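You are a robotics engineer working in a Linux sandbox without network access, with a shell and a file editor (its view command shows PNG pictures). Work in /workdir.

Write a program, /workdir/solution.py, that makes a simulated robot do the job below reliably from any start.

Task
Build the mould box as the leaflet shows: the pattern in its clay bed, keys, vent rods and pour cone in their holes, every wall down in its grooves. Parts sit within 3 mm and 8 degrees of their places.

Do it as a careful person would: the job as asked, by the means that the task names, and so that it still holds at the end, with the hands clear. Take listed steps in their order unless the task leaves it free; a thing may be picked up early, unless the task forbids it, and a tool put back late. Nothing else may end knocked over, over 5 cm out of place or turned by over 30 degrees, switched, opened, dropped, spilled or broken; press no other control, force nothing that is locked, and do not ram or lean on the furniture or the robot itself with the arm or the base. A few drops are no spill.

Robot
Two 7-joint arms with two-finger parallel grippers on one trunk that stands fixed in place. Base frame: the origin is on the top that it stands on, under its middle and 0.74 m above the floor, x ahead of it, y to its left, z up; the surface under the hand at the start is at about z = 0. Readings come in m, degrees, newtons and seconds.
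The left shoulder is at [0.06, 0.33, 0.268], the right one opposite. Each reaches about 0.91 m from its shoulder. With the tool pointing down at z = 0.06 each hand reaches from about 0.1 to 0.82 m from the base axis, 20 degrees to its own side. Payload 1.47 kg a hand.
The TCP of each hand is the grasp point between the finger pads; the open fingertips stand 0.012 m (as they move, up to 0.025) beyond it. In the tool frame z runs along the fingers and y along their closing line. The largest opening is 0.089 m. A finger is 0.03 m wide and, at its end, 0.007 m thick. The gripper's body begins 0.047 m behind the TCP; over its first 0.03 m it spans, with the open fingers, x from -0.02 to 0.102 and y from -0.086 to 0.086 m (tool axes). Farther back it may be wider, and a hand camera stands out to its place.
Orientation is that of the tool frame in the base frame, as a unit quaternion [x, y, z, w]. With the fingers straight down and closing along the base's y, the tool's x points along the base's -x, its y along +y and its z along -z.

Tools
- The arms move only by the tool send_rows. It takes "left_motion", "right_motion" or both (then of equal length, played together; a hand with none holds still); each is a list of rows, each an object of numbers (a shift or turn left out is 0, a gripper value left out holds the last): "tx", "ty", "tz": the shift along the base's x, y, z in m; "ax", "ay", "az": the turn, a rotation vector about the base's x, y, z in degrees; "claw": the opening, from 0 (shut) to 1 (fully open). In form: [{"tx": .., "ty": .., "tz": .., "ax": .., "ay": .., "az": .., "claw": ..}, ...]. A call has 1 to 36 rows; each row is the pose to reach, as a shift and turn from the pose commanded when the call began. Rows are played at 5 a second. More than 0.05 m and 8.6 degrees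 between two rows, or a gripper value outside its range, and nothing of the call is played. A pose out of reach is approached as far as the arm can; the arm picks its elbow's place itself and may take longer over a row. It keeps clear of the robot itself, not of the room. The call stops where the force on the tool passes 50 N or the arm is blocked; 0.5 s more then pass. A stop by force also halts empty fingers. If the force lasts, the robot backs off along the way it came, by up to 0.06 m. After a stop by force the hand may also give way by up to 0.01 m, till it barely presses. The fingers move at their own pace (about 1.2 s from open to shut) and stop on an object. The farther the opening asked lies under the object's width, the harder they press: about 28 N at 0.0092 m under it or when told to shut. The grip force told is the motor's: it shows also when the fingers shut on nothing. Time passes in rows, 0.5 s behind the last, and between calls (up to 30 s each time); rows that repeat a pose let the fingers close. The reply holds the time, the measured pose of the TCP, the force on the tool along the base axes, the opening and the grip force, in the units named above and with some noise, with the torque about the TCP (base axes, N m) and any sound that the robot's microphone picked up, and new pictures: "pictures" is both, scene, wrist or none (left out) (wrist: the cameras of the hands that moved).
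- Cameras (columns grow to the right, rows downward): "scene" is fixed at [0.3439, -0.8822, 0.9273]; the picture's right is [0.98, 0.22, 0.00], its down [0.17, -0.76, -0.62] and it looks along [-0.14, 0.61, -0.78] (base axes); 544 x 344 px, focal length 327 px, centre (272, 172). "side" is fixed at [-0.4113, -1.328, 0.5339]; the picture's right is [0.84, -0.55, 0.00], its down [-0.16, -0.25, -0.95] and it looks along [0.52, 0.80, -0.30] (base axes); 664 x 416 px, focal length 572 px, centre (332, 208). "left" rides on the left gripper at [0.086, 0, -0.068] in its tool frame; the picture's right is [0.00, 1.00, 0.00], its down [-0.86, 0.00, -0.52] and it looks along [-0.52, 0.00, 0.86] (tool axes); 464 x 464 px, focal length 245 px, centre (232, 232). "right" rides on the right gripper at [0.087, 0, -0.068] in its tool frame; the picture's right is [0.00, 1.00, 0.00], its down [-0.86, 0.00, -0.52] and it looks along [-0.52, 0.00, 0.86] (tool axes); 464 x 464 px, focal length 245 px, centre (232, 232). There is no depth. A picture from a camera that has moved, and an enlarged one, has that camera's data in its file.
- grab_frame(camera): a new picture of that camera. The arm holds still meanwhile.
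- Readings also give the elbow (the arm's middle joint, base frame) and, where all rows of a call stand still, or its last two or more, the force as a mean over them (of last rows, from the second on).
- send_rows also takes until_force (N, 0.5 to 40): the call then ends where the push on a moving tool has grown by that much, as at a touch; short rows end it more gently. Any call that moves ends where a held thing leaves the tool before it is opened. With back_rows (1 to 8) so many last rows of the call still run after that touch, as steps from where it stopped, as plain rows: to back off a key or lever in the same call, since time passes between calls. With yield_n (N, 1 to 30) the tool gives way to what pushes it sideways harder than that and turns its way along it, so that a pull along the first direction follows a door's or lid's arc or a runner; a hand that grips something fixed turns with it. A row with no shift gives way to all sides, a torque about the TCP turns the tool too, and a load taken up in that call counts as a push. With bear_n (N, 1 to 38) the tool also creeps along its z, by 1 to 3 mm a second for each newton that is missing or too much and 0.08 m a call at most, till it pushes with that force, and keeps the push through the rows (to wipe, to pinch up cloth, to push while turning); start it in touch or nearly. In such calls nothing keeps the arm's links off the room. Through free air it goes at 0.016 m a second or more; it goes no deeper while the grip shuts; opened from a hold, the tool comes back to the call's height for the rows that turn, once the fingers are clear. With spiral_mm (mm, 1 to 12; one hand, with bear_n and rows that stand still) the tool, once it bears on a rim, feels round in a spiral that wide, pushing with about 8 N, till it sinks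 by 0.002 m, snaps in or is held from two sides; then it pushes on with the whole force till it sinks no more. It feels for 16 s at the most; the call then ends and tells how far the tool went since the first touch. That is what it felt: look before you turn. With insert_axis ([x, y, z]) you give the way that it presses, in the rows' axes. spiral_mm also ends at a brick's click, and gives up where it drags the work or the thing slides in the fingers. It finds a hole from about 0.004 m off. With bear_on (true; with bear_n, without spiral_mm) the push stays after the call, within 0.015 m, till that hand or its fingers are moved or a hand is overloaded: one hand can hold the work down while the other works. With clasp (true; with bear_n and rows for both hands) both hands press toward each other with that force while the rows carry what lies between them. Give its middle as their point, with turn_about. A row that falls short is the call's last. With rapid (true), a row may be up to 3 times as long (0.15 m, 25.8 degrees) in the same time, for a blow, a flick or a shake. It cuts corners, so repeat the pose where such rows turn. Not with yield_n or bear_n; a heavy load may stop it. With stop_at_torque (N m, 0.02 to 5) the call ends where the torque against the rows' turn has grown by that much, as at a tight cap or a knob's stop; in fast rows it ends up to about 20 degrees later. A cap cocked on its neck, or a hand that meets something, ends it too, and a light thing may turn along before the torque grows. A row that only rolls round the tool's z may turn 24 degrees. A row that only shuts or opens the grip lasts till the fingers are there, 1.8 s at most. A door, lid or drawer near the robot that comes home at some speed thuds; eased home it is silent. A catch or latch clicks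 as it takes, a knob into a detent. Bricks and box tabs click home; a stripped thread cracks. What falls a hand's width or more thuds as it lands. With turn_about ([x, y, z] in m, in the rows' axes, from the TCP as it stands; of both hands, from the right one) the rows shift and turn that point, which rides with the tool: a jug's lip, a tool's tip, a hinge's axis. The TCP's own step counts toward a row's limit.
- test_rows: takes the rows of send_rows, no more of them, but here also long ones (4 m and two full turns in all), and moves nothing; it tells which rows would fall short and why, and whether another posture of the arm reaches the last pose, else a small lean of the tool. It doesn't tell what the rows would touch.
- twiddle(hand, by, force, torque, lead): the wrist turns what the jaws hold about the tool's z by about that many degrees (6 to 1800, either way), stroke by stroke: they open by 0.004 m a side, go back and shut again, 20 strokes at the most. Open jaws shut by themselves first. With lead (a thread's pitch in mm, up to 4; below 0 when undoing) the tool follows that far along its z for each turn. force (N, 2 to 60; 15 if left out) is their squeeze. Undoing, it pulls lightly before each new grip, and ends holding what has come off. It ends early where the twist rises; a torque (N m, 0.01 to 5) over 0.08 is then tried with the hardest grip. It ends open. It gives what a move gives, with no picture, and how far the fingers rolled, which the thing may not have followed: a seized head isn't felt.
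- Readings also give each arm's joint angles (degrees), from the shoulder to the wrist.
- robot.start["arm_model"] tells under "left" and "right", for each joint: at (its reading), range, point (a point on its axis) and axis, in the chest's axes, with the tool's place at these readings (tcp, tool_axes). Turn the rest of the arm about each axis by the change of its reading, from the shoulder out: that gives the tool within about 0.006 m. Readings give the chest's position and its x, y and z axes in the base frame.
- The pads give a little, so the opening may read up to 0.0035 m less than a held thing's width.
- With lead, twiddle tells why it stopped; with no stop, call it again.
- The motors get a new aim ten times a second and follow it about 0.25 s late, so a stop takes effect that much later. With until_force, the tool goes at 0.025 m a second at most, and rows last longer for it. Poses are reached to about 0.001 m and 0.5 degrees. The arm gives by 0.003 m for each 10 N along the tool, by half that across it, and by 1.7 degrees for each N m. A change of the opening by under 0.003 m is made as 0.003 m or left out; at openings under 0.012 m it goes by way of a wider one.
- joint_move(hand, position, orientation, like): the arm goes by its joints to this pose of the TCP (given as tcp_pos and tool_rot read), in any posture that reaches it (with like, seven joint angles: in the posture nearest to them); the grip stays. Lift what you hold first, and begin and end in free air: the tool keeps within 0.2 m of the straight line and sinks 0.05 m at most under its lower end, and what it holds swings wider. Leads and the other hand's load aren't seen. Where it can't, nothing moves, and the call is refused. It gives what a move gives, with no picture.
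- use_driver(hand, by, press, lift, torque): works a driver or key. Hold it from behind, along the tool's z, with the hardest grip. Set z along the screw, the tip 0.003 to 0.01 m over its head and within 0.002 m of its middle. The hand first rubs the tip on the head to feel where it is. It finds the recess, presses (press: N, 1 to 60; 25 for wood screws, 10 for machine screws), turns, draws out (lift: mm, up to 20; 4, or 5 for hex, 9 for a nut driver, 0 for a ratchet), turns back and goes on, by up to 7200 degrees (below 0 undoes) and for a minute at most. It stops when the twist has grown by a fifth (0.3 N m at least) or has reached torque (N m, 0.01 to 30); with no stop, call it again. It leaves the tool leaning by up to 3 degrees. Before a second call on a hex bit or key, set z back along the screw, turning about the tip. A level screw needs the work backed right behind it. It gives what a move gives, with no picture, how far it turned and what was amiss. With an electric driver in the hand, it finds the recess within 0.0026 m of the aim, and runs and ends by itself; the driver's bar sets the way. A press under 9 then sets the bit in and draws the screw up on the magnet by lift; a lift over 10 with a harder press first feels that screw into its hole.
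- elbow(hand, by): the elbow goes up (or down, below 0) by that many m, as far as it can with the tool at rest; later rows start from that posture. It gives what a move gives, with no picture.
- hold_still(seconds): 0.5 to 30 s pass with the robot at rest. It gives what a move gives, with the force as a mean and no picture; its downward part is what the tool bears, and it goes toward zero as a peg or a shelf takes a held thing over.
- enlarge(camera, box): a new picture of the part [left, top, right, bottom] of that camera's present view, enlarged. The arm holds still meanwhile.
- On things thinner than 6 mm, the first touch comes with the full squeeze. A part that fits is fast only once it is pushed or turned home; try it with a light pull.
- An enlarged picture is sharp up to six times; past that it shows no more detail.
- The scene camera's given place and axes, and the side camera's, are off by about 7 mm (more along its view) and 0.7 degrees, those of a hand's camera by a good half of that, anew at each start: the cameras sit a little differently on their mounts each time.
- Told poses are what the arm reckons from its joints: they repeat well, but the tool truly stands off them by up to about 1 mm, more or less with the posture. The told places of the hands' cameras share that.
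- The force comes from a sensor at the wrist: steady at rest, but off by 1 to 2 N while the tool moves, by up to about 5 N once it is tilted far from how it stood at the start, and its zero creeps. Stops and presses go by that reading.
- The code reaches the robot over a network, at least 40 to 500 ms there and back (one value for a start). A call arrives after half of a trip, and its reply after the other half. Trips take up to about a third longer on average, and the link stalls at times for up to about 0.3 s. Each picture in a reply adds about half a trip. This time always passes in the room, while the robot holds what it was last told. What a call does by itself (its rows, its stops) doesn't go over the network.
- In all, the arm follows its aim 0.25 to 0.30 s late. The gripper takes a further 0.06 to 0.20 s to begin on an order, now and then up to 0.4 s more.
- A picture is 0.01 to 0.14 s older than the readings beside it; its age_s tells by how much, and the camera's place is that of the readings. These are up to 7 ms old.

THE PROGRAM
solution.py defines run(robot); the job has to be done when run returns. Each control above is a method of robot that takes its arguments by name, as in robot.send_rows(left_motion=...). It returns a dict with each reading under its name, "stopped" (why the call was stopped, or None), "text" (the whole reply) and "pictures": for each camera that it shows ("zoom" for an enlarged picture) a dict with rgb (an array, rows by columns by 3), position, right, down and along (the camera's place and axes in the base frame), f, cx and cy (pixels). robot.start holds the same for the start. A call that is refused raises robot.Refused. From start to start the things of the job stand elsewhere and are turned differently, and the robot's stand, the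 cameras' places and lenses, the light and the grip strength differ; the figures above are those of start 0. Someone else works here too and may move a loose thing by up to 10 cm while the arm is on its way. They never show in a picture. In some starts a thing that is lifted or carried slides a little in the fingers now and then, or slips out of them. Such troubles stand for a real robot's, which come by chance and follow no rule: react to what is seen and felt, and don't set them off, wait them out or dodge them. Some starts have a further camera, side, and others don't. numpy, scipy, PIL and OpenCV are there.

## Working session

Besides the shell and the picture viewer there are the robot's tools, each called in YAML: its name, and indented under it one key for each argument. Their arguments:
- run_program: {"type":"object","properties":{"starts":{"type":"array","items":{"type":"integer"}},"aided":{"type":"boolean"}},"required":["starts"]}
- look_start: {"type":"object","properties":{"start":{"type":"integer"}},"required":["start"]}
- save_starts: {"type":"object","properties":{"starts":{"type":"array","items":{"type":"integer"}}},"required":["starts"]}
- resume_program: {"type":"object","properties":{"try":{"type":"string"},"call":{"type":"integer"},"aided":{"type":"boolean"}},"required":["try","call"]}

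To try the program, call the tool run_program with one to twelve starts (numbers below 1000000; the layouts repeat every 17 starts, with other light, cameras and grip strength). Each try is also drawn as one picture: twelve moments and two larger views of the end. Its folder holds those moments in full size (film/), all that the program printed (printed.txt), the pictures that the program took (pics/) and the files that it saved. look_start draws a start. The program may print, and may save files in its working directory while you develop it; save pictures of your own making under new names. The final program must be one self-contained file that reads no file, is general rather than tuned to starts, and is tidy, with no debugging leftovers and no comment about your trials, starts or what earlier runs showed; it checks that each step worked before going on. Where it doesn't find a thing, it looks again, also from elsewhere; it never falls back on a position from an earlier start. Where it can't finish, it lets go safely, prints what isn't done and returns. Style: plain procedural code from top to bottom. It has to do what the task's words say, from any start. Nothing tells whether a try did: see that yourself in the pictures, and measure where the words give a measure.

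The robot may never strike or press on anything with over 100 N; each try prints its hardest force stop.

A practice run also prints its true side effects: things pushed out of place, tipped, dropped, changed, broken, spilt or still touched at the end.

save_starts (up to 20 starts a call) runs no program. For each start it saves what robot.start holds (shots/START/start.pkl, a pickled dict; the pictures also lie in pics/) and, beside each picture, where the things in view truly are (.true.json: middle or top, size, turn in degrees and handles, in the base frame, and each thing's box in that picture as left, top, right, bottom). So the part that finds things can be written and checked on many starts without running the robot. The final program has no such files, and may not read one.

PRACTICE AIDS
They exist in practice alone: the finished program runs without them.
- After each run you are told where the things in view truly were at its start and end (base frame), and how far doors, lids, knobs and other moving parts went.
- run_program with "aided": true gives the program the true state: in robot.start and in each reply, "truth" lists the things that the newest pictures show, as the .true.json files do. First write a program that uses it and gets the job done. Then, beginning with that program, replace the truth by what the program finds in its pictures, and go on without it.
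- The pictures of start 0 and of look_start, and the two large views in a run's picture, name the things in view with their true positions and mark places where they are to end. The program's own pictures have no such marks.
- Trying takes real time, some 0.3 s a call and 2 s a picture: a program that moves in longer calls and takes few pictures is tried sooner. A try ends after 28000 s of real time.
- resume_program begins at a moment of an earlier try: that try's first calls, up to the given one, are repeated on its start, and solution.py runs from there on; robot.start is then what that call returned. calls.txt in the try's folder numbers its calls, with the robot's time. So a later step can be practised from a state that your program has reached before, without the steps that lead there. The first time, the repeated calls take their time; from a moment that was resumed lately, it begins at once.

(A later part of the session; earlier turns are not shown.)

run_program:
  starts: [102,105,106,108,109,111,113,115,116,118]
  aided: true

```text
start 102: the program ran to its end; ended at 1160 s after 723 calls; force stops 0; side effects: none; picture: runs/026_start102/film.png
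truly, at the start (base frame, m): moulding board middle [0.277, -0.216, 0.026], turned -41.0 degrees; small bottle pattern middle [0.39, -0.444, 0.028], turned -174.0 degrees; mould key middle [0.452, -0.451, 0.015], turned -174.0 degrees; mould key middle [0.395, -0.601, 0.015], turned -19.0 degrees; mould key middle [0.02, -0.433, 0.015], turned -48.0 degrees; mould key middle [0.168, -0.527, 0.015], turned 87.0 degrees; vent rod middle [0.296, -0.41, 0.036], turned -90.0 degrees; vent rod middle [0.296, -0.455, 0.036], turned -90.0 degrees; pour cone middle [0.132, -0.439, 0.029], turned 47.0 degrees; corner post middle [0.37, 0.265, 0.044], turned 113.0 degrees; corner post middle [0.397, 0.171, 0.044], turned -152.0 degrees; corner post middle [0.461, 0.138, 0.044], turned 91.0 degrees; corner post middle [0.387, 0.077, 0.044], turned 9.0 degrees; short box wall middle [0.113, 0.085, 0.042], turned -113.0 degrees; short box wall middle [0.148, 0.07, 0.042], turned -113.0 degrees; long box wall middle [0.183, 0.055, 0.042], turned -113.0 degrees
truly, at the end (base frame, m): moulding board middle [0.277, -0.216, 0.026], turned -41.0 degrees; small bottle pattern middle [0.276, -0.215, 0.051], turned -130.0 degrees; mould key middle [0.331, -0.214, 0.055], turned -169.0 degrees; mould key middle [0.273, -0.159, 0.055], turned 77.0 degrees; mould key middle [0.221, -0.221, 0.055], turned 105.0 degrees; mould key middle [0.284, -0.269, 0.055], turned -164.0 degrees; vent rod middle [0.232, -0.154, 0.068], turned -56.0 degrees; vent rod middle [0.208, -0.181, 0.068], turned 19.0 degrees; pour cone middle [0.333, -0.264, 0.069], turned 126.0 degrees; corner post middle [0.161, -0.198, 0.054], turned -40.0 degrees; corner post middle [0.241, -0.104, 0.054], turned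 -130.0 degrees; corner post middle [0.393, -0.233, 0.054], turned 139.0 degrees; corner post middle [0.313, -0.328, 0.054], turned 50.0 degrees; short box wall middle [0.354, -0.28, 0.06], turned -130.0 degrees; short box wall middle [0.201, -0.151, 0.06], turned -130.0 degrees; long box wall middle [0.237, -0.263, 0.06], turned 139.0 degrees
post: the right arm was stopped in row 3 (right hand): the held thing left the tool; the commanded pose is now the measured one; looking again
The mould box is built.
calls 723 t 1160 cpu 80 {'study key': 1, 'trouble': 1, 'spiral post': 1, 'nudge': 9, 'again': 1}

start 105: the program ran to its end; ended at 1391 s after 885 calls; force stops 0; side effects: none; picture: runs/026_start105/film.png
truly, at the start (base frame, m): moulding board middle [0.337, -0.175, 0.026], turned -88.0 degrees; small bottle pattern middle [0.433, -0.383, 0.028], turned -171.0 degrees; mould key middle [0.203, -0.293, 0.015], turned 95.0 degrees; mould key middle [0.484, -0.154, 0.015], turned -25.0 degrees; mould key middle [0.133, -0.4, 0.015], turned -53.0 degrees; mould key middle [0.431, -0.523, 0.015], turned -83.0 degrees; vent rod middle [0.346, -0.36, 0.036], turned -90.0 degrees; vent rod middle [0.346, -0.405, 0.036], turned -90.0 degrees; pour cone middle [0.512, -0.361, 0.029], turned 115.0 degrees; corner post middle [0.513, -0.104, 0.044], turned -58.0 degrees; corner post middle [0.127, -0.122, 0.044], turned 88.0 degrees; corner post middle [0.462, 0.227, 0.044], turned 175.0 degrees; corner post middle [0.52, -0.026, 0.044], turned 102.0 degrees; short box wall middle [0.205, 0.114, 0.042], turned -115.0 degrees; short box wall middle [0.24, 0.098, 0.042], turned -115.0 degrees; long box wall middle [0.274, 0.082, 0.042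], turned -115.0 degrees
truly, at the end (base frame, m): moulding board middle [0.337, -0.175, 0.026], turned -88.0 degrees; small bottle pattern middle [0.337, -0.174, 0.051], turned -178.0 degrees; mould key middle [0.302, -0.216, 0.055], turned 142.0 degrees; mould key middle [0.374, -0.214, 0.055], turned -114.0 degrees; mould key middle [0.296, -0.136, 0.055], turned -145.0 degrees; mould key middle [0.376, -0.134, 0.055], turned -52.0 degrees; vent rod middle [0.316, -0.101, 0.068], turned -58.0 degrees; vent rod middle [0.353, -0.1, 0.068], turned -103.0 degrees; pour cone middle [0.339, -0.249, 0.069], turned 162.0 degrees; corner post middle [0.272, -0.077, 0.054], turned -88.0 degrees; corner post middle [0.278, -0.277, 0.054], turned 2.0 degrees; corner post middle [0.396, -0.073, 0.054], turned -178.0 degrees; corner post middle [0.402, -0.274, 0.054], turned 92.0 degrees; short box wall middle [0.34, -0.275, 0.06], turned -178.0 degrees; short box wall middle [0.335, -0.076, 0.06], turned 2.0 degrees; long box wall middle [0.399, -0.173, 0.06], turned -88.0 degrees
post: the right arm fell short; looking again
The mould box is built.
calls 885 t 1391 cpu 87 {'down': 4, 'study key': 4, 'spiral post': 2, 'trouble': 1, 'doubt': 1}

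start 106: the program ran to its end; ended at 900 s after 530 calls; force stops 0; side effects: none; picture: runs/026_start106/film.png
truly, at the start (base frame, m): moulding board middle [0.343, -0.118, 0.026], turned -105.0 degrees; small bottle pattern middle [0.479, -0.357, 0.028], turned 163.0 degrees; mould key middle [0.415, -0.462, 0.015], turned 35.0 degrees; mould key middle [0.5, -0.136, 0.015], turned 154.0 degrees; mould key middle [0.383, -0.421, 0.015], turned -37.0 degrees; mould key middle [0.184, -0.224, 0.015], turned 149.0 degrees; vent rod middle [0.346, -0.31, 0.036], turned -90.0 degrees; vent rod middle [0.346, -0.355, 0.036], turned -90.0 degrees; pour cone middle [0.27, -0.523, 0.029], turned -159.0 degrees; corner post middle [0.609, 0.275, 0.044], turned 16.0 degrees; corner post middle [0.424, 0.311, 0.044], turned -91.0 degrees; corner post middle [0.317, 0.094, 0.044], turned -174.0 degrees; corner post middle [0.488, 0.292, 0.044], turned -176.0 degrees; short box wall middle [0.276, 0.228, 0.042], turned -92.0 degrees; short box wall middle [0.314, 0.227, 0.042], turned -92.0 degrees; long box wall middle [0.352, 0.225, 0.042], turned -92.0 degrees
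truly, at the end (base frame, m): moulding board middle [0.343, -0.118, 0.026], turned -105.0 degrees; small bottle pattern middle [0.343, -0.117, 0.051], turned 164.0 degrees; mould key middle [0.315, -0.069, 0.055], turned 36.0 degrees; mould key middle [0.368, -0.165, 0.055], turned 109.0 degrees; mould key middle [0.393, -0.09, 0.055], turned -51.0 degrees; mould key middle [0.298, -0.147, 0.055], turned 119.0 degrees; vent rod middle [0.345, -0.041, 0.068], turned -75.0 degrees; vent rod middle [0.38, -0.05, 0.068], turned -135.0 degrees; pour cone middle [0.324, -0.189, 0.069], turned -84.0 degrees; corner post middle [0.377, -0.231, 0.054], turned 75.0 degrees; corner post middle [0.258, -0.199, 0.054], turned -15.0 degrees; corner post middle [0.429, -0.038, 0.054], turned 165.0 degrees; corner post middle [0.309, -0.005, 0.054], turned -105.0 degrees; short box wall middle [0.318, -0.215, 0.06], turned -15.0 degrees; short box wall middle [0.37, -0.022, 0.06], turned -15.0 degrees; long box wall middle [0.403, -0.135, 0.06], turned -105.0 degrees
The mould box is built.
calls 530 t 900 cpu 63 {}

start 108: the program ran to its end; ended at 1001 s after 570 calls; force stops 0; side effects: none; picture: runs/026_start108/film.png
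truly, at the start (base frame, m): moulding board middle [0.333, -0.039, 0.026], turned -101.0 degrees; small bottle pattern middle [0.401, -0.304, 0.028], turned 160.0 degrees; mould key middle [0.55, -0.336, 0.015], turned 139.0 degrees; mould key middle [0.466, -0.471, 0.015], turned -49.0 degrees; mould key middle [0.319, -0.495, 0.015], turned -131.0 degrees; mould key middle [0.116, -0.416, 0.015], turned -68.0 degrees; vent rod middle [0.299, -0.244, 0.036], turned -99.0 degrees; vent rod middle [0.292, -0.289, 0.036], turned -99.0 degrees; pour cone middle [0.521, -0.08, 0.029], turned -157.0 degrees; corner post middle [0.413, 0.291, 0.044], turned -5.0 degrees; corner post middle [0.644, 0.277, 0.044], turned -49.0 degrees; corner post middle [0.418, 0.222, 0.044], turned -53.0 degrees; corner post middle [0.441, 0.168, 0.044], turned 62.0 degrees; short box wall middle [0.154, 0.22, 0.042], turned -72.0 degrees; short box wall middle [0.191, 0.231, 0.042], turned -72.0 degrees; long box wall middle [0.227, 0.243, 0.042], turned -72.0 degrees
truly, at the end (base frame, m): moulding board middle [0.333, -0.039, 0.026], turned -101.0 degrees; small bottle pattern middle [0.333, -0.037, 0.051], turned -11.0 degrees; mould key middle [0.361, -0.084, 0.055], turned 128.0 degrees; mould key middle [0.38, -0.007, 0.055], turned -45.0 degrees; mould key middle [0.301, 0.008, 0.055], turned -111.0 degrees; mould key middle [0.29, -0.071, 0.055], turned 24.0 degrees; vent rod middle [0.364, 0.032, 0.068], turned 26.0 degrees; vent rod middle [0.329, 0.038, 0.068], turned -78.0 degrees; pour cone middle [0.319, -0.111, 0.069], turned -154.0 degrees; corner post middle [0.413, 0.048, 0.054], turned 169.0 degrees; corner post middle [0.253, -0.126, 0.054], turned -11.0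 degrees; corner post middle [0.29, 0.071, 0.054], turned -101.0 degrees; corner post middle [0.375, -0.149, 0.054], turned 79.0 degrees; short box wall middle [0.315, -0.137, 0.06], turned -11.0 degrees; short box wall middle [0.353, 0.058, 0.06], turned -11.0 degrees; long box wall middle [0.394, -0.052, 0.06], turned 79.0 degrees
The mould box is built.
calls 570 t 1001 cpu 67 {'spiral post': 1, 'study short wall': 1, 'study long wall': 1, 'doubt': 1, 'nudge': 2}

start 109: the program ran to its end; ended at 824 s after 519 calls; force stops 0; side effects: none; picture: runs/026_start109/film.png
truly, at the start (base frame, m): moulding board middle [0.351, -0.134, 0.026], turned 169.0 degrees; small bottle pattern middle [0.382, -0.33, 0.028], turned -158.0 degrees; mould key middle [0.145, -0.194, 0.015], turned -45.0 degrees; mould key middle [0.432, -0.427, 0.015], turned -106.0 degrees; mould key middle [0.478, -0.327, 0.015], turned -109.0 degrees; mould key middle [0.176, -0.268, 0.015], turned -140.0 degrees; vent rod middle [0.296, -0.31, 0.036], turned -90.0 degrees; vent rod middle [0.296, -0.355, 0.036], turned -90.0 degrees; pour cone middle [0.24, -0.523, 0.029], turned 30.0 degrees; corner post middle [0.526, 0.304, 0.044], turned 149.0 degrees; corner post middle [0.102, 0.068, 0.044], turned -75.0 degrees; corner post middle [0.398, 0.023, 0.044], turned -138.0 degrees; corner post middle [0.466, 0.125, 0.044], turned 35.0 degrees; short box wall middle [0.212, 0.147, 0.042], turned -89.0 degrees; short box wall middle [0.25, 0.148, 0.042], turned -89.0 degrees; long box wall middle [0.288, 0.149, 0.042], turned -89.0 degrees
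truly, at the end (base frame, m): moulding board middle [0.351, -0.134, 0.026], turned 169.0 degrees; small bottle pattern middle [0.352, -0.134, 0.051], turned -101.0 degrees; mould key middle [0.305, -0.163, 0.055], turned -70.0 degrees; mould key middle [0.398, -0.102, 0.055], turned -12.0 degrees; mould key middle [0.319, -0.091, 0.055], turned 1.0 degrees; mould key middle [0.383, -0.18, 0.055], turned -91.0 degrees; vent rod middle [0.422, -0.166, 0.068], turned -41.0 degrees; vent rod middle [0.428, -0.131, 0.068], turned 19.0 degrees; pour cone middle [0.278, -0.121, 0.069], turned 124.0 degrees; corner post middle [0.438, -0.214, 0.054], turned 79.0 degrees; corner post middle [0.264, -0.054, 0.054], turned -101.0 degrees; corner post middle [0.461, -0.092, 0.054], turned 169.0 degrees; corner post middle [0.241, -0.177, 0.054], turned -11.0 degrees; short box wall middle [0.253, -0.117, 0.06], turned -101.0 degrees; short box wall middle [0.449, -0.153, 0.06], turned -100.0 degrees; long box wall middle [0.34, -0.196, 0.06], turned -11.0 degrees
The mould box is built.
calls 519 t 824 cpu 63 {'spiral post': 2}

start 111: the program ran to its end; ended at 944 s after 512 calls; force stops 0; side effects: none; picture: runs/026_start111/film.png
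truly, at the start (base frame, m): moulding board middle [0.352, -0.061, 0.026], turned -87.0 degrees; small bottle pattern middle [0.457, -0.282, 0.028], turned -157.0 degrees; mould key middle [0.285, 0.128, 0.015], turned -44.0 degrees; mould key middle [0.229, -0.186, 0.015], turned -13.0 degrees; mould key middle [0.126, -0.209, 0.015], turned 140.0 degrees; mould key middle [0.172, -0.185, 0.015], turned -98.0 degrees; vent rod middle [0.328, -0.292, 0.036], turned -89.0 degrees; vent rod middle [0.329, -0.337, 0.036], turned -89.0 degrees; pour cone middle [0.383, -0.254, 0.029], turned -169.0 degrees; corner post middle [0.358, 0.12, 0.044], turned 145.0 degrees; corner post middle [0.496, 0.04, 0.044], turned -85.0 degrees; corner post middle [0.59, 0.254, 0.044], turned 44.0 degrees; corner post middle [0.609, 0.173, 0.044], turned 19.0 degrees; short box wall middle [0.317, 0.216, 0.042], turned -58.0 degrees; short box wall middle [0.349, 0.236, 0.042], turned -58.0 degrees; long box wall middle [0.381, 0.257, 0.042], turned -58.0 degrees
truly, at the end (base frame, m): moulding board middle [0.352, -0.061, 0.026], turned -87.0 degrees; small bottle pattern middle [0.352, -0.059, 0.051], turned 2.0 degrees; mould key middle [0.318, -0.102, 0.055], turned 4.0 degrees; mould key middle [0.391, -0.098, 0.055], turned -55.0 degrees; mould key middle [0.39, -0.019, 0.055], turned -127.0 degrees; mould key middle [0.31, -0.023, 0.055], turned -154.0 degrees; vent rod middle [0.33, 0.014, 0.068], turned -71.0 degrees; vent rod middle [0.366, 0.015, 0.068], turned -116.0 degrees; pour cone middle [0.356, -0.134, 0.069], turned -151.0 degrees; corner post middle [0.409, 0.043, 0.054], turned -177.0 degrees; corner post middle [0.296, -0.164, 0.054], turned 3.0 degrees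; corner post middle [0.285, 0.036, 0.054], turned -86.0 degrees; corner post middle [0.42, -0.157, 0.054], turned 93.0 degrees; short box wall middle [0.347, 0.04, 0.06], turned 3.0 degrees; short box wall middle [0.358, -0.16, 0.06], turned 3.0 degrees; long box wall middle [0.415, -0.058, 0.06], turned -87.0 degrees
The mould box is built.
calls 512 t 944 cpu 66 {'spiral post': 1}

start 113: the program ran to its end; ended at 810 s after 532 calls; force stops 0; side effects: none; picture: runs/026_start113/film.png
truly, at the start (base frame, m): moulding board middle [0.276, 0.11, 0.026], turned 3.0 degrees; small bottle pattern middle [0.468, -0.185, 0.028], turned -155.0 degrees; mould key middle [0.197, -0.176, 0.015], turned -144.0 degrees; mould key middle [0.137, -0.207, 0.015], turned 160.0 degrees; mould key middle [0.156, -0.132, 0.015], turned 130.0 degrees; mould key middle [0.191, -0.23, 0.015], turned 23.0 degrees; vent rod middle [0.357, -0.175, 0.036], turned -85.0 degrees; vent rod middle [0.362, -0.22, 0.036], turned -85.0 degrees; pour cone middle [0.39, -0.074, 0.029], turned 178.0 degrees; corner post middle [0.516, 0.024, 0.044], turned 152.0 degrees; corner post middle [0.462, 0.394, 0.044], turned -57.0 degrees; corner post middle [0.543, 0.343, 0.044], turned -6.0 degrees; corner post middle [0.57, 0.401, 0.044], turned -79.0 degrees; short box wall middle [0.266, 0.314, 0.042], turned -86.0 degrees; short box wall middle [0.304, 0.317, 0.042], turned -86.0 degrees; long box wall middle [0.342, 0.319, 0.042], turned -86.0 degrees
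truly, at the end (base frame, m): moulding board middle [0.277, 0.11, 0.026], turned 3.0 degrees; small bottle pattern middle [0.275, 0.11, 0.051], turned 93.0 degrees; mould key middle [0.314, 0.149, 0.055], turned -156.0 degrees; mould key middle [0.239, 0.069, 0.055], turned -168.0 degrees; mould key middle [0.318, 0.076, 0.055], turned 117.0 degrees; mould key middle [0.235, 0.148, 0.055], turned -109.0 degrees; vent rod middle [0.201, 0.125, 0.068], turned -140.0 degrees; vent rod middle [0.202, 0.089, 0.068], turned -79.0 degrees; pour cone middle [0.351, 0.113, 0.069], turned 180.0 degrees; corner post middle [0.373, 0.177, 0.054], turned -177.0 degrees; corner post middle [0.379, 0.053, 0.054], turned 93.0 degrees; corner post middle [0.173, 0.168, 0.054], turned -87.0 degrees; corner post middle [0.18, 0.043, 0.054], turned 3.0 degrees; short box wall middle [0.177, 0.104, 0.06], turned -87.0 degrees; short box wall middle [0.376, 0.114, 0.06], turned -87.0 degrees; long box wall middle [0.273, 0.173, 0.06], turned 3.0 degrees
The mould box is built.
calls 532 t 810 cpu 66 {'spiral post': 2, 'nudge': 2}

start 115: the program ran to its end; ended at 1024 s after 689 calls; force stops 0; side effects: none; picture: runs/026_start115/film.png
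truly, at the start (base frame, m): moulding board middle [0.244, -0.148, 0.026], turned -89.0 degrees; small bottle pattern middle [0.382, -0.43, 0.028], turned -164.0 degrees; mould key middle [0.106, -0.194, 0.015], turned 120.0 degrees; mould key middle [0.371, -0.167, 0.015], turned -8.0 degrees; mould key middle [0.412, -0.281, 0.015], turned 63.0 degrees; mould key middle [0.138, -0.5, 0.015], turned -23.0 degrees; vent rod middle [0.255, -0.338, 0.036], turned -92.0 degrees; vent rod middle [0.254, -0.383, 0.036], turned -92.0 degrees; pour cone middle [0.038, -0.438, 0.029], turned 113.0 degrees; corner post middle [0.411, 0.018, 0.044], turned 170.0 degrees; corner post middle [0.018, 0.088, 0.044], turned 127.0 degrees; corner post middle [0.307, 0.244, 0.044], turned 53.0 degrees; corner post middle [0.523, 0.259, 0.044], turned -131.0 degrees; short box wall middle [0.209, 0.109, 0.042], turned -94.0 degrees; short box wall middle [0.247, 0.106, 0.042], turned -94.0 degrees; long box wall middle [0.285, 0.103, 0.042], turned -94.0 degrees
truly, at the end (base frame, m): moulding board middle [0.244, -0.148, 0.026], turned -89.0 degrees; small bottle pattern middle [0.244, -0.147, 0.051], turned -178.0 degrees; mould key middle [0.209, -0.189, 0.055], turned 92.0 degrees; mould key middle [0.281, -0.187, 0.055], turned -37.0 degrees; mould key middle [0.283, -0.108, 0.055], turned 20.0 degrees; mould key middle [0.203, -0.11, 0.055], turned 39.0 degrees; vent rod middle [0.26, -0.073, 0.068], turned -46.0 degrees; vent rod middle [0.224, -0.074, 0.068], turned -44.0 degrees; pour cone middle [0.246, -0.222, 0.069], turned -98.0 degrees; corner post middle [0.308, -0.246, 0.054], turned 92.0 degrees; corner post middle [0.303, -0.046, 0.054], turned -179.0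 degrees; corner post middle [0.179, -0.049, 0.054], turned -89.0 degrees; corner post middle [0.184, -0.25, 0.054], turned 0.0 degrees; short box wall middle [0.246, -0.248, 0.06], turned -178.0 degrees; short box wall middle [0.241, -0.048, 0.06], turned 1.0 degrees; long box wall middle [0.305, -0.147, 0.06], turned -89.0 degrees
short wall: the right arm was stopped in row 4 (right hand): the held thing left the tool; the commanded pose is now the measured one; looking again
The mould box is built.
calls 689 t 1024 cpu 81 {'spiral rod': 1, 'trouble': 1}

start 116: the program ran to its end; ended at 945 s after 647 calls; force stops 0; side effects: none; picture: runs/026_start116/film.png
truly, at the start (base frame, m): moulding board middle [0.235, -0.018, 0.026], turned -92.0 degrees; small bottle pattern middle [0.416, -0.347, 0.028], turned 162.0 degrees; mould key middle [0.312, -0.434, 0.015], turned -104.0 degrees; mould key middle [0.317, -0.378, 0.015], turned -145.0 degrees; mould key middle [0.425, -0.047, 0.015], turned 176.0 degrees; mould key middle [0.464, -0.451, 0.015], turned 31.0 degrees; vent rod middle [0.259, -0.234, 0.036], turned -93.0 degrees; vent rod middle [0.257, -0.279, 0.036], turned -93.0 degrees; pour cone middle [0.495, -0.221, 0.029], turned -76.0 degrees; corner post middle [0.45, 0.241, 0.044], turned 15.0 degrees; corner post middle [0.498, 0.351, 0.044], turned 22.0 degrees; corner post middle [0.402, 0.071, 0.044], turned -135.0 degrees; corner post middle [0.491, 0.138, 0.044], turned -97.0 degrees; short box wall middle [0.19, 0.247, 0.042], turned -87.0 degrees; short box wall middle [0.228, 0.249, 0.042], turned -87.0 degrees; long box wall middle [0.266, 0.251, 0.042], turned -87.0 degrees
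truly, at the end (base frame, m): moulding board middle [0.235, -0.018, 0.026], turned -92.0 degrees; small bottle pattern middle [0.235, -0.017, 0.051], turned -2.0 degrees; mould key middle [0.277, 0.021, 0.055], turned -91.0 degrees; mould key middle [0.198, -0.056, 0.055], turned -131.0 degrees; mould key middle [0.27, -0.058, 0.055], turned 128.0 degrees; mould key middle [0.197, 0.023, 0.055], turned 44.0 degrees; vent rod middle [0.256, 0.057, 0.068], turned 24.0 degrees; vent rod middle [0.219, 0.057, 0.068], turned -79.0 degrees; pour cone middle [0.232, -0.091, 0.069], turned -33.0 degrees; corner post middle [0.176, 0.085, 0.054], turned -91.0 degrees; corner post middle [0.169, -0.116, 0.054], turned -2.0 degrees; corner post middle [0.294, -0.12, 0.054], turned 88.0 degrees; corner post middle [0.301, 0.08, 0.054], turned 178.0 degrees; short box wall middle [0.231, -0.118, 0.06], turned -1.0 degrees; short box wall middle [0.238, 0.082, 0.06], turned -2.0 degrees; long box wall middle [0.297, -0.02, 0.06], turned -92.0 degrees
post: the left arm was stopped (left hand): the held thing left the tool; the commanded pose is now the measured one; looking again
The mould box is built.
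calls 647 t 945 cpu 76 {'trouble': 1, 'spiral post': 2}

start 118: the program ran to its end; ended at 939 s after 510 calls; force stops 0; side effects: none; picture: runs/026_start118/film.png
truly, at the start (base frame, m): moulding board middle [0.37, -0.011, 0.026], turned -10.0 degrees; small bottle pattern middle [0.406, -0.304, 0.028], turned 167.0 degrees; mould key middle [0.415, -0.158, 0.015], turned -98.0 degrees; mould key middle [0.507, -0.186, 0.015], turned 44.0 degrees; mould key middle [0.155, -0.036, 0.015], turned -167.0 degrees; mould key middle [0.368, -0.178, 0.015], turned -52.0 degrees; vent rod middle [0.283, -0.275, 0.036], turned -84.0 degrees; vent rod middle [0.287, -0.32, 0.036], turned -84.0 degrees; pour cone middle [0.216, -0.21, 0.029], turned -27.0 degrees; corner post middle [0.159, -0.082, 0.044], turned -119.0 degrees; corner post middle [0.522, 0.382, 0.044], turned 13.0 degrees; corner post middle [0.5, 0.3, 0.044], turned 9.0 degrees; corner post middle [0.48, 0.152, 0.044], turned -130.0 degrees; short box wall middle [0.252, 0.264, 0.042], turned -101.0 degrees; short box wall middle [0.289, 0.257, 0.042], turned -101.0 degrees; long box wall middle [0.326, 0.25, 0.042], turned -101.0 degrees
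truly, at the end (base frame, m): moulding board middle [0.37, -0.011, 0.026], turned -10.0 degrees; small bottle pattern middle [0.368, -0.011, 0.051], turned -100.0 degrees; mould key middle [0.415, 0.018, 0.055], turned -44.0 degrees; mould key middle [0.337, 0.034, 0.055], turned 64.0 degrees; mould key middle [0.324, -0.044, 0.055], turned -177.0 degrees; mould key middle [0.403, -0.053, 0.055], turned 1.0 degrees; vent rod middle [0.293, -0.016, 0.068], turned 10.0 degrees; vent rod middle [0.299, 0.019, 0.068], turned -33.0 degrees; pour cone middle [0.442, -0.024, 0.069], turned -36.0 degrees; corner post middle [0.458, -0.089, 0.054], turned 81.0 degrees; corner post middle [0.26, -0.056, 0.054], turned -10.0 degrees; corner post middle [0.281, 0.066, 0.054], turned -100.0 degrees; corner post middle [0.479, 0.033, 0.054], turned 170.0 degrees; short box wall middle [0.468, -0.028, 0.06], turned -100.0 degrees; short box wall middle [0.271, 0.005, 0.06], turned -100.0 degrees; long box wall middle [0.36, -0.073, 0.06], turned -10.0 degrees
The mould box is built.
calls 510 t 939 cpu 65 {'spiral post': 1, 'nudge': 2}
```

```bash
cd /workdir && ls && wc -l src/*.py
```

```text
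a.txt
b.txt
ba0.py
build.py
cal9.pkl
cals.pkl
cfg.py
cfg0.py
colstat.py
dev.py
drop.py
e1.py
ed.py
exp_jm.py
exp_mast.py
exp_survey.py
exp_track.py
explib.py
lg.sh
meas1.py
meas2.py
meas3.py
mont.py
mosaic.py
mounts011.pkl
p1.py
p10.py
p11.py
p12.py
p13.py
p14.py
p15.py
p16.py
p17.py
p18.py
p2.py
p3.py
p4.py
p5.py
p7.py
p8.py
p9.py
pics
runs
sheet.py
shots
solution.py
src
src_v1
src_v2
src_v3
src_v4
start0
summ.py
t1.py
t10.py
t11.py
t12.py
t13.py
t14.py
t15.py
t16.py
t17.py
t18.py
t19.py
t2.py
t20.py
t21.py
t22.py
t23.py
t24.py
t25.py
t26.py
t27.py
t28.py
t29.py
t3.py
t30.py
t31.py
t32.py
t33.py
t34.py
t4.py
t5.py
t6.py
t7.py
t8.py
t9.py
v1.py
view
    83 src/a_head.py
    86 src/b_model.py
   209 src/c_motion.py
    96 src/d_vision.py
   237 src/e_fit.py
   283 src/f_find.py
   354 src/g_plan.py
   597 src/h_job.py
    78 src/x_dev.py
  2023 total
```

```bash
cd /workdir && cat build.py && cat src/a_head.py src/b_model.py
```

```text
import glob,sys
src=''.join(open(f).read() for f in sorted(glob.glob('/workdir/src/[a-w]_*.py')))
if 'dev' in sys.argv[1:]:
    src+=open('/workdir/src/x_dev.py').read()
    for f in sys.argv[2:]: src+='\n'+open(f).read()
else: src=''.join(l for l in src.splitlines(True) if not l.rstrip().endswith('#dev'))
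compile(src,'solution.py','exec'); open('/workdir/solution.py','w').write(src); print(len(src.splitlines()),'lines')
import dis,builtins,types
env={}; exec(compile(src.replace("open('dev.txt', 'w')","None"),'solution.py','exec'),env)
def walk(c):
    yield c
    for k in c.co_consts:
        if isinstance(k,types.CodeType): yield from walk(k)
used={i.argval for c in walk(compile(src,'s','exec')) for i in dis.get_instructions(c) if i.opname in('LOAD_GLOBAL','LOAD_NAME')}
print('undefined:',[n for n in used if n not in env and not hasattr(builtins,n)],'unused:',[n for n in env if n not in used and not n.startswith('_') and n!='run'])
"""Builds the mould box: pattern, keys, vent rods, pour cone, corner posts, short walls, long walls."""
import collections
import contextlib
import functools
import itertools

import cv2
import numpy as np
from scipy import ndimage
from scipy.spatial import ConvexHull, KDTree
from scipy.spatial.transform import Rotation

MM = 0.001
HANDS = ("left", "right")
SIDE = {"left": 1, "right": -1}
SHOULDER = {"left": np.array([0.06, 0.33, 0.268]), "right": np.array([0.06, -0.33, 0.268])}
FULL_OPENING = 0.0888
# The wrist's bending joint lies so far behind the TCP, and so far beside the tool's axis.
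WRIST_BACK, WRIST_ASIDE = 0.247, 0.076
UP = np.array([0.0, 0.0, 1.0])


# ---------------------------------------------------------------- poses (4 x 4 matrices, degrees)

def unit(v):
    return v / np.linalg.norm(v, axis=-1, keepdims=True)


def wrap(angle):
    return (angle + 180.0) % 360.0 - 180.0


def heading(v):
    return np.degrees(np.arctan2(v[1], v[0]))


def pose_of(position=(0, 0, 0), turn=(0, 0, 0)):
    pose = np.eye(4)
    pose[:3, :3] = Rotation.from_rotvec(turn, degrees=True).as_matrix()
    pose[:3, 3] = position
    return pose


def turn_of(matrix):
    return Rotation.from_matrix(matrix[:3, :3]).as_rotvec(degrees=True)


def inverse(pose):
    back = np.eye(4)
    back[:3, :3] = pose[:3, :3].T
    back[:3, 3] = -pose[:3, 3] @ pose[:3, :3]
    return back


def apply(pose, points):
    return np.asarray(points) @ pose[:3, :3].T + pose[:3, 3]


def shifted(pose, by):
    moved = pose.copy()
    moved[:3, 3] += by
    return moved


def gap_between(first, second):
    """How far two poses lie apart, and by how many degrees they are turned."""
    cosine = (np.trace(first[:3, :3].T @ second[:3, :3]) - 1) / 2
    return np.linalg.norm(second[:3, 3] - first[:3, 3]), np.degrees(np.arccos(np.clip(cosine, -1, 1)))


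def is_near(first, second, shift, turn):
    return all(np.less_equal(gap_between(first, second), (shift, turn)))


def blend(first, second, part):
    pose = pose_of(turn=turn_of(second @ inverse(first)) * part) @ first
    pose[:3, 3] = first[:3, 3] + (second[:3, 3] - first[:3, 3]) * part
    return pose


def tool_pose(position, yaw, tilt=0.0):
    """Fingers down with the camera's side toward yaw; a tilt above 0 lifts the camera's side."""
    return pose_of(position, (0, 0, yaw)) @ pose_of(turn=(0, -tilt, 0)) @ pose_of(turn=(180, 0, 0))


# ---------------------------------------------------------------- shapes (lists of convex pieces, given in mm)

def box(x, y, z):
    return np.array(list(itertools.product(x, y, z))) * MM


def lathe(*profile):
    angles = np.radians(np.arange(0, 360, 15))
    return np.array([(r * np.cos(a), r * np.sin(a), z) for r, z in profile for a in angles]) * MM


# A part's frame has its origin in the middle of its foot and z along its height; bulk is how high up its colour
# is thickest. rests are the heights of that point (mm) and the slopes of z from the vertical in which it stays put.
# A post has its grooves on its +x and +y faces.
PARTS = {
    "pattern": dict(colour="pale", length=0.118, bulk=0.045, width=0.040, rests=[(28, 90), (19.9, 91.4), (45, 0)],
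                    shape=[lathe((21, 0), (19.5, 63), (10, 85)), lathe((10, 85), (9.7, 118))]),
    "key": dict(colour="red", length=0.029, bulk=0.018, width=0.0148, rests=[(18, 0), (7.4, 90), (11, 180)],
                shape=[lathe((2.8, 0), (4, 2), (4, 12)),
                       lathe((7.4, 12), (7.4, 21), (6.9, 24), (5.3, 26.8), (2.9, 28.5), (0.1, 29))]),
    "rod": dict(colour="brass", length=0.060, bulk=0.030, width=0.006, rests=[(36, 0), (3, 90)],
                shape=[lathe((2, 0), (3, 1.5), (3, 58.5), (2, 60))]),
    "cone": dict(colour="blue", length=0.058, bulk=0.040, width=0.0285, rests=[(40, 0), (12.7, 80.2), (18, 180)],
                 shape=[lathe((3.6, 0), (5, 2), (5, 12)), lathe((8, 12), (8, 24)),
                        lathe((8, 24), (14.25, 48), (14.25, 58))]),
    "post": dict(colour="orange", length=0.088, bulk=0.044, width=0.0258, rests=[(44, 0), (12.9, 90)],
                 shape=[box((-12.9, 12.9), (-12.9, 12.9), (0, 88))]),
    "short wall": dict(colour="white", length=0.072, bulk=0.036, width=0.006, rests=[(42, 0)],
                       shape=[box((-55.5, 55.5), (-3, 3), (0, 72))]),
    "long wall": dict(colour="white", length=0.072, bulk=0.036, width=0.006, rests=[(42, 0)],
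                      shape=[box((-93.5, 93.5), (-3, 3), (0, 72))]),
}
ROUND = ("pattern", "key", "rod", "cone")
WALLS = ("short wall", "long wall")
HEADED = ("pattern", "key", "cone")

# The board's frame lies on the table under its middle, with x toward the pour cone's hole.
CLAY_TOP = 0.052
BOARD_SHAPE = [box((-128, 128), (-90, 90), (0, 24)), box((-95.6, 95.6), (-47.3, 47.3), (24, 52)),
               box((-85.2, 85.2), (-57.7, 57.7), (24, 52))]
CLAY_OUTLINE = [(95.6, 47.3), (85.2, 47.3), (85.2, 57.7), (-85.2, 57.7), (-85.2, 47.3), (-95.6, 47.3)]
BED_OUTLINE = [(-60.35, 21.35), (2.8, 19.9), (24.8, 10.55), (58.35, 9.85)]
HOLE_RADIUS = {"key": 4.2, "rod": 3.2, "cone": 5.2}

# The places of the parts in the leaflet's order: kind, foot (mm), turn (degrees), depth it goes in (mm).
PLACES = [
    ("pattern", (-60, 0, 51.6), (0, 90, 0), 21.4),
    ("key", (40, 36, 40), (0, 0, 0), 12), ("key", (40, -36, 40), (0, 0, 0), 12),
    ("key", (-40, 40, 40), (0, 0, 0), 12), ("key", (-40, -40, 40), (0, 0, 0), 12),
    ("rod", (-75, 18, 38), (0, 0, 0), 14), ("rod", (-75, -18, 38), (0, 0, 0), 14),
    ("cone", (74, 0, 40), (0, 0, 0), 12),
    ("post", (100, 62, 10.4), (0, 0, 180), 13.6), ("post", (-100, 62, 10.4), (0, 0, -90), 13.6),
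    ("post", (-100, -62, 10.4), (0, 0, 0), 13.6), ("post", (100, -62, 10.4), (0, 0, 90), 13.6),
    ("short wall", (100, 0, 24), (0, 0, 90), 74.4), ("short wall", (-100, 0, 24), (0, 0, 90), 74.4),
    ("long wall", (0, 62, 24), (0, 0, 0), 74.4), ("long wall", (0, -62, 24), (0, 0, 0), 74.4),
]


# Edges of an open finger as its hand's camera sees them, in the tool's frame (mm).
FINGERTIP_EDGES = [((15, 51.8, 3.5), (15, 51.8, 9.5)), ((15, 51.1, 10.5), (15, 47.8, 10.5)),
                   ((13, 44.6, 11), (-13, 44.6, 11)), ((-15, 44.6, 9), (-15, 44.6, -14))]
# The room that a held part may take, in the tool's frame.
LOAD_BOX = box((-95, 95), (-22, 22), (0, 100))


def fingertip(opening):
    """How far the fingertips stand beyond the TCP."""
    return np.sqrt(0.055 ** 2 - (opening / 2 - 0.009) ** 2) - 0.030


def finger_boxes(opening):
    gap, tip = opening / 2 / MM, fingertip(opening) / MM
    boxes = [box((-16, 16), (-gap - 42, gap + 42), (-80, tip - 48))]
    for side in (1, -1):
        boxes.append(box((-16, 16), (side * gap, side * (gap + 7)), (tip - 48, tip)))
        boxes.append(box((-9, 9), (side * gap, side * (gap + 13.5)), (tip - 48, tip - 8)))
    return boxes


def hand_boxes(opening):
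    return finger_boxes(opening) + [
        box((-24, 24), (-62, 62), (-100, -47)), box((-64, 44), (-62, 62), (-160, -90)),
        box((66, 104), (-18, 18), (-90, -47)), box((0, 104), (-14, 14), (-145, -85)),
        box((-55, 55), (-55, 55), (-300, -160))]
```

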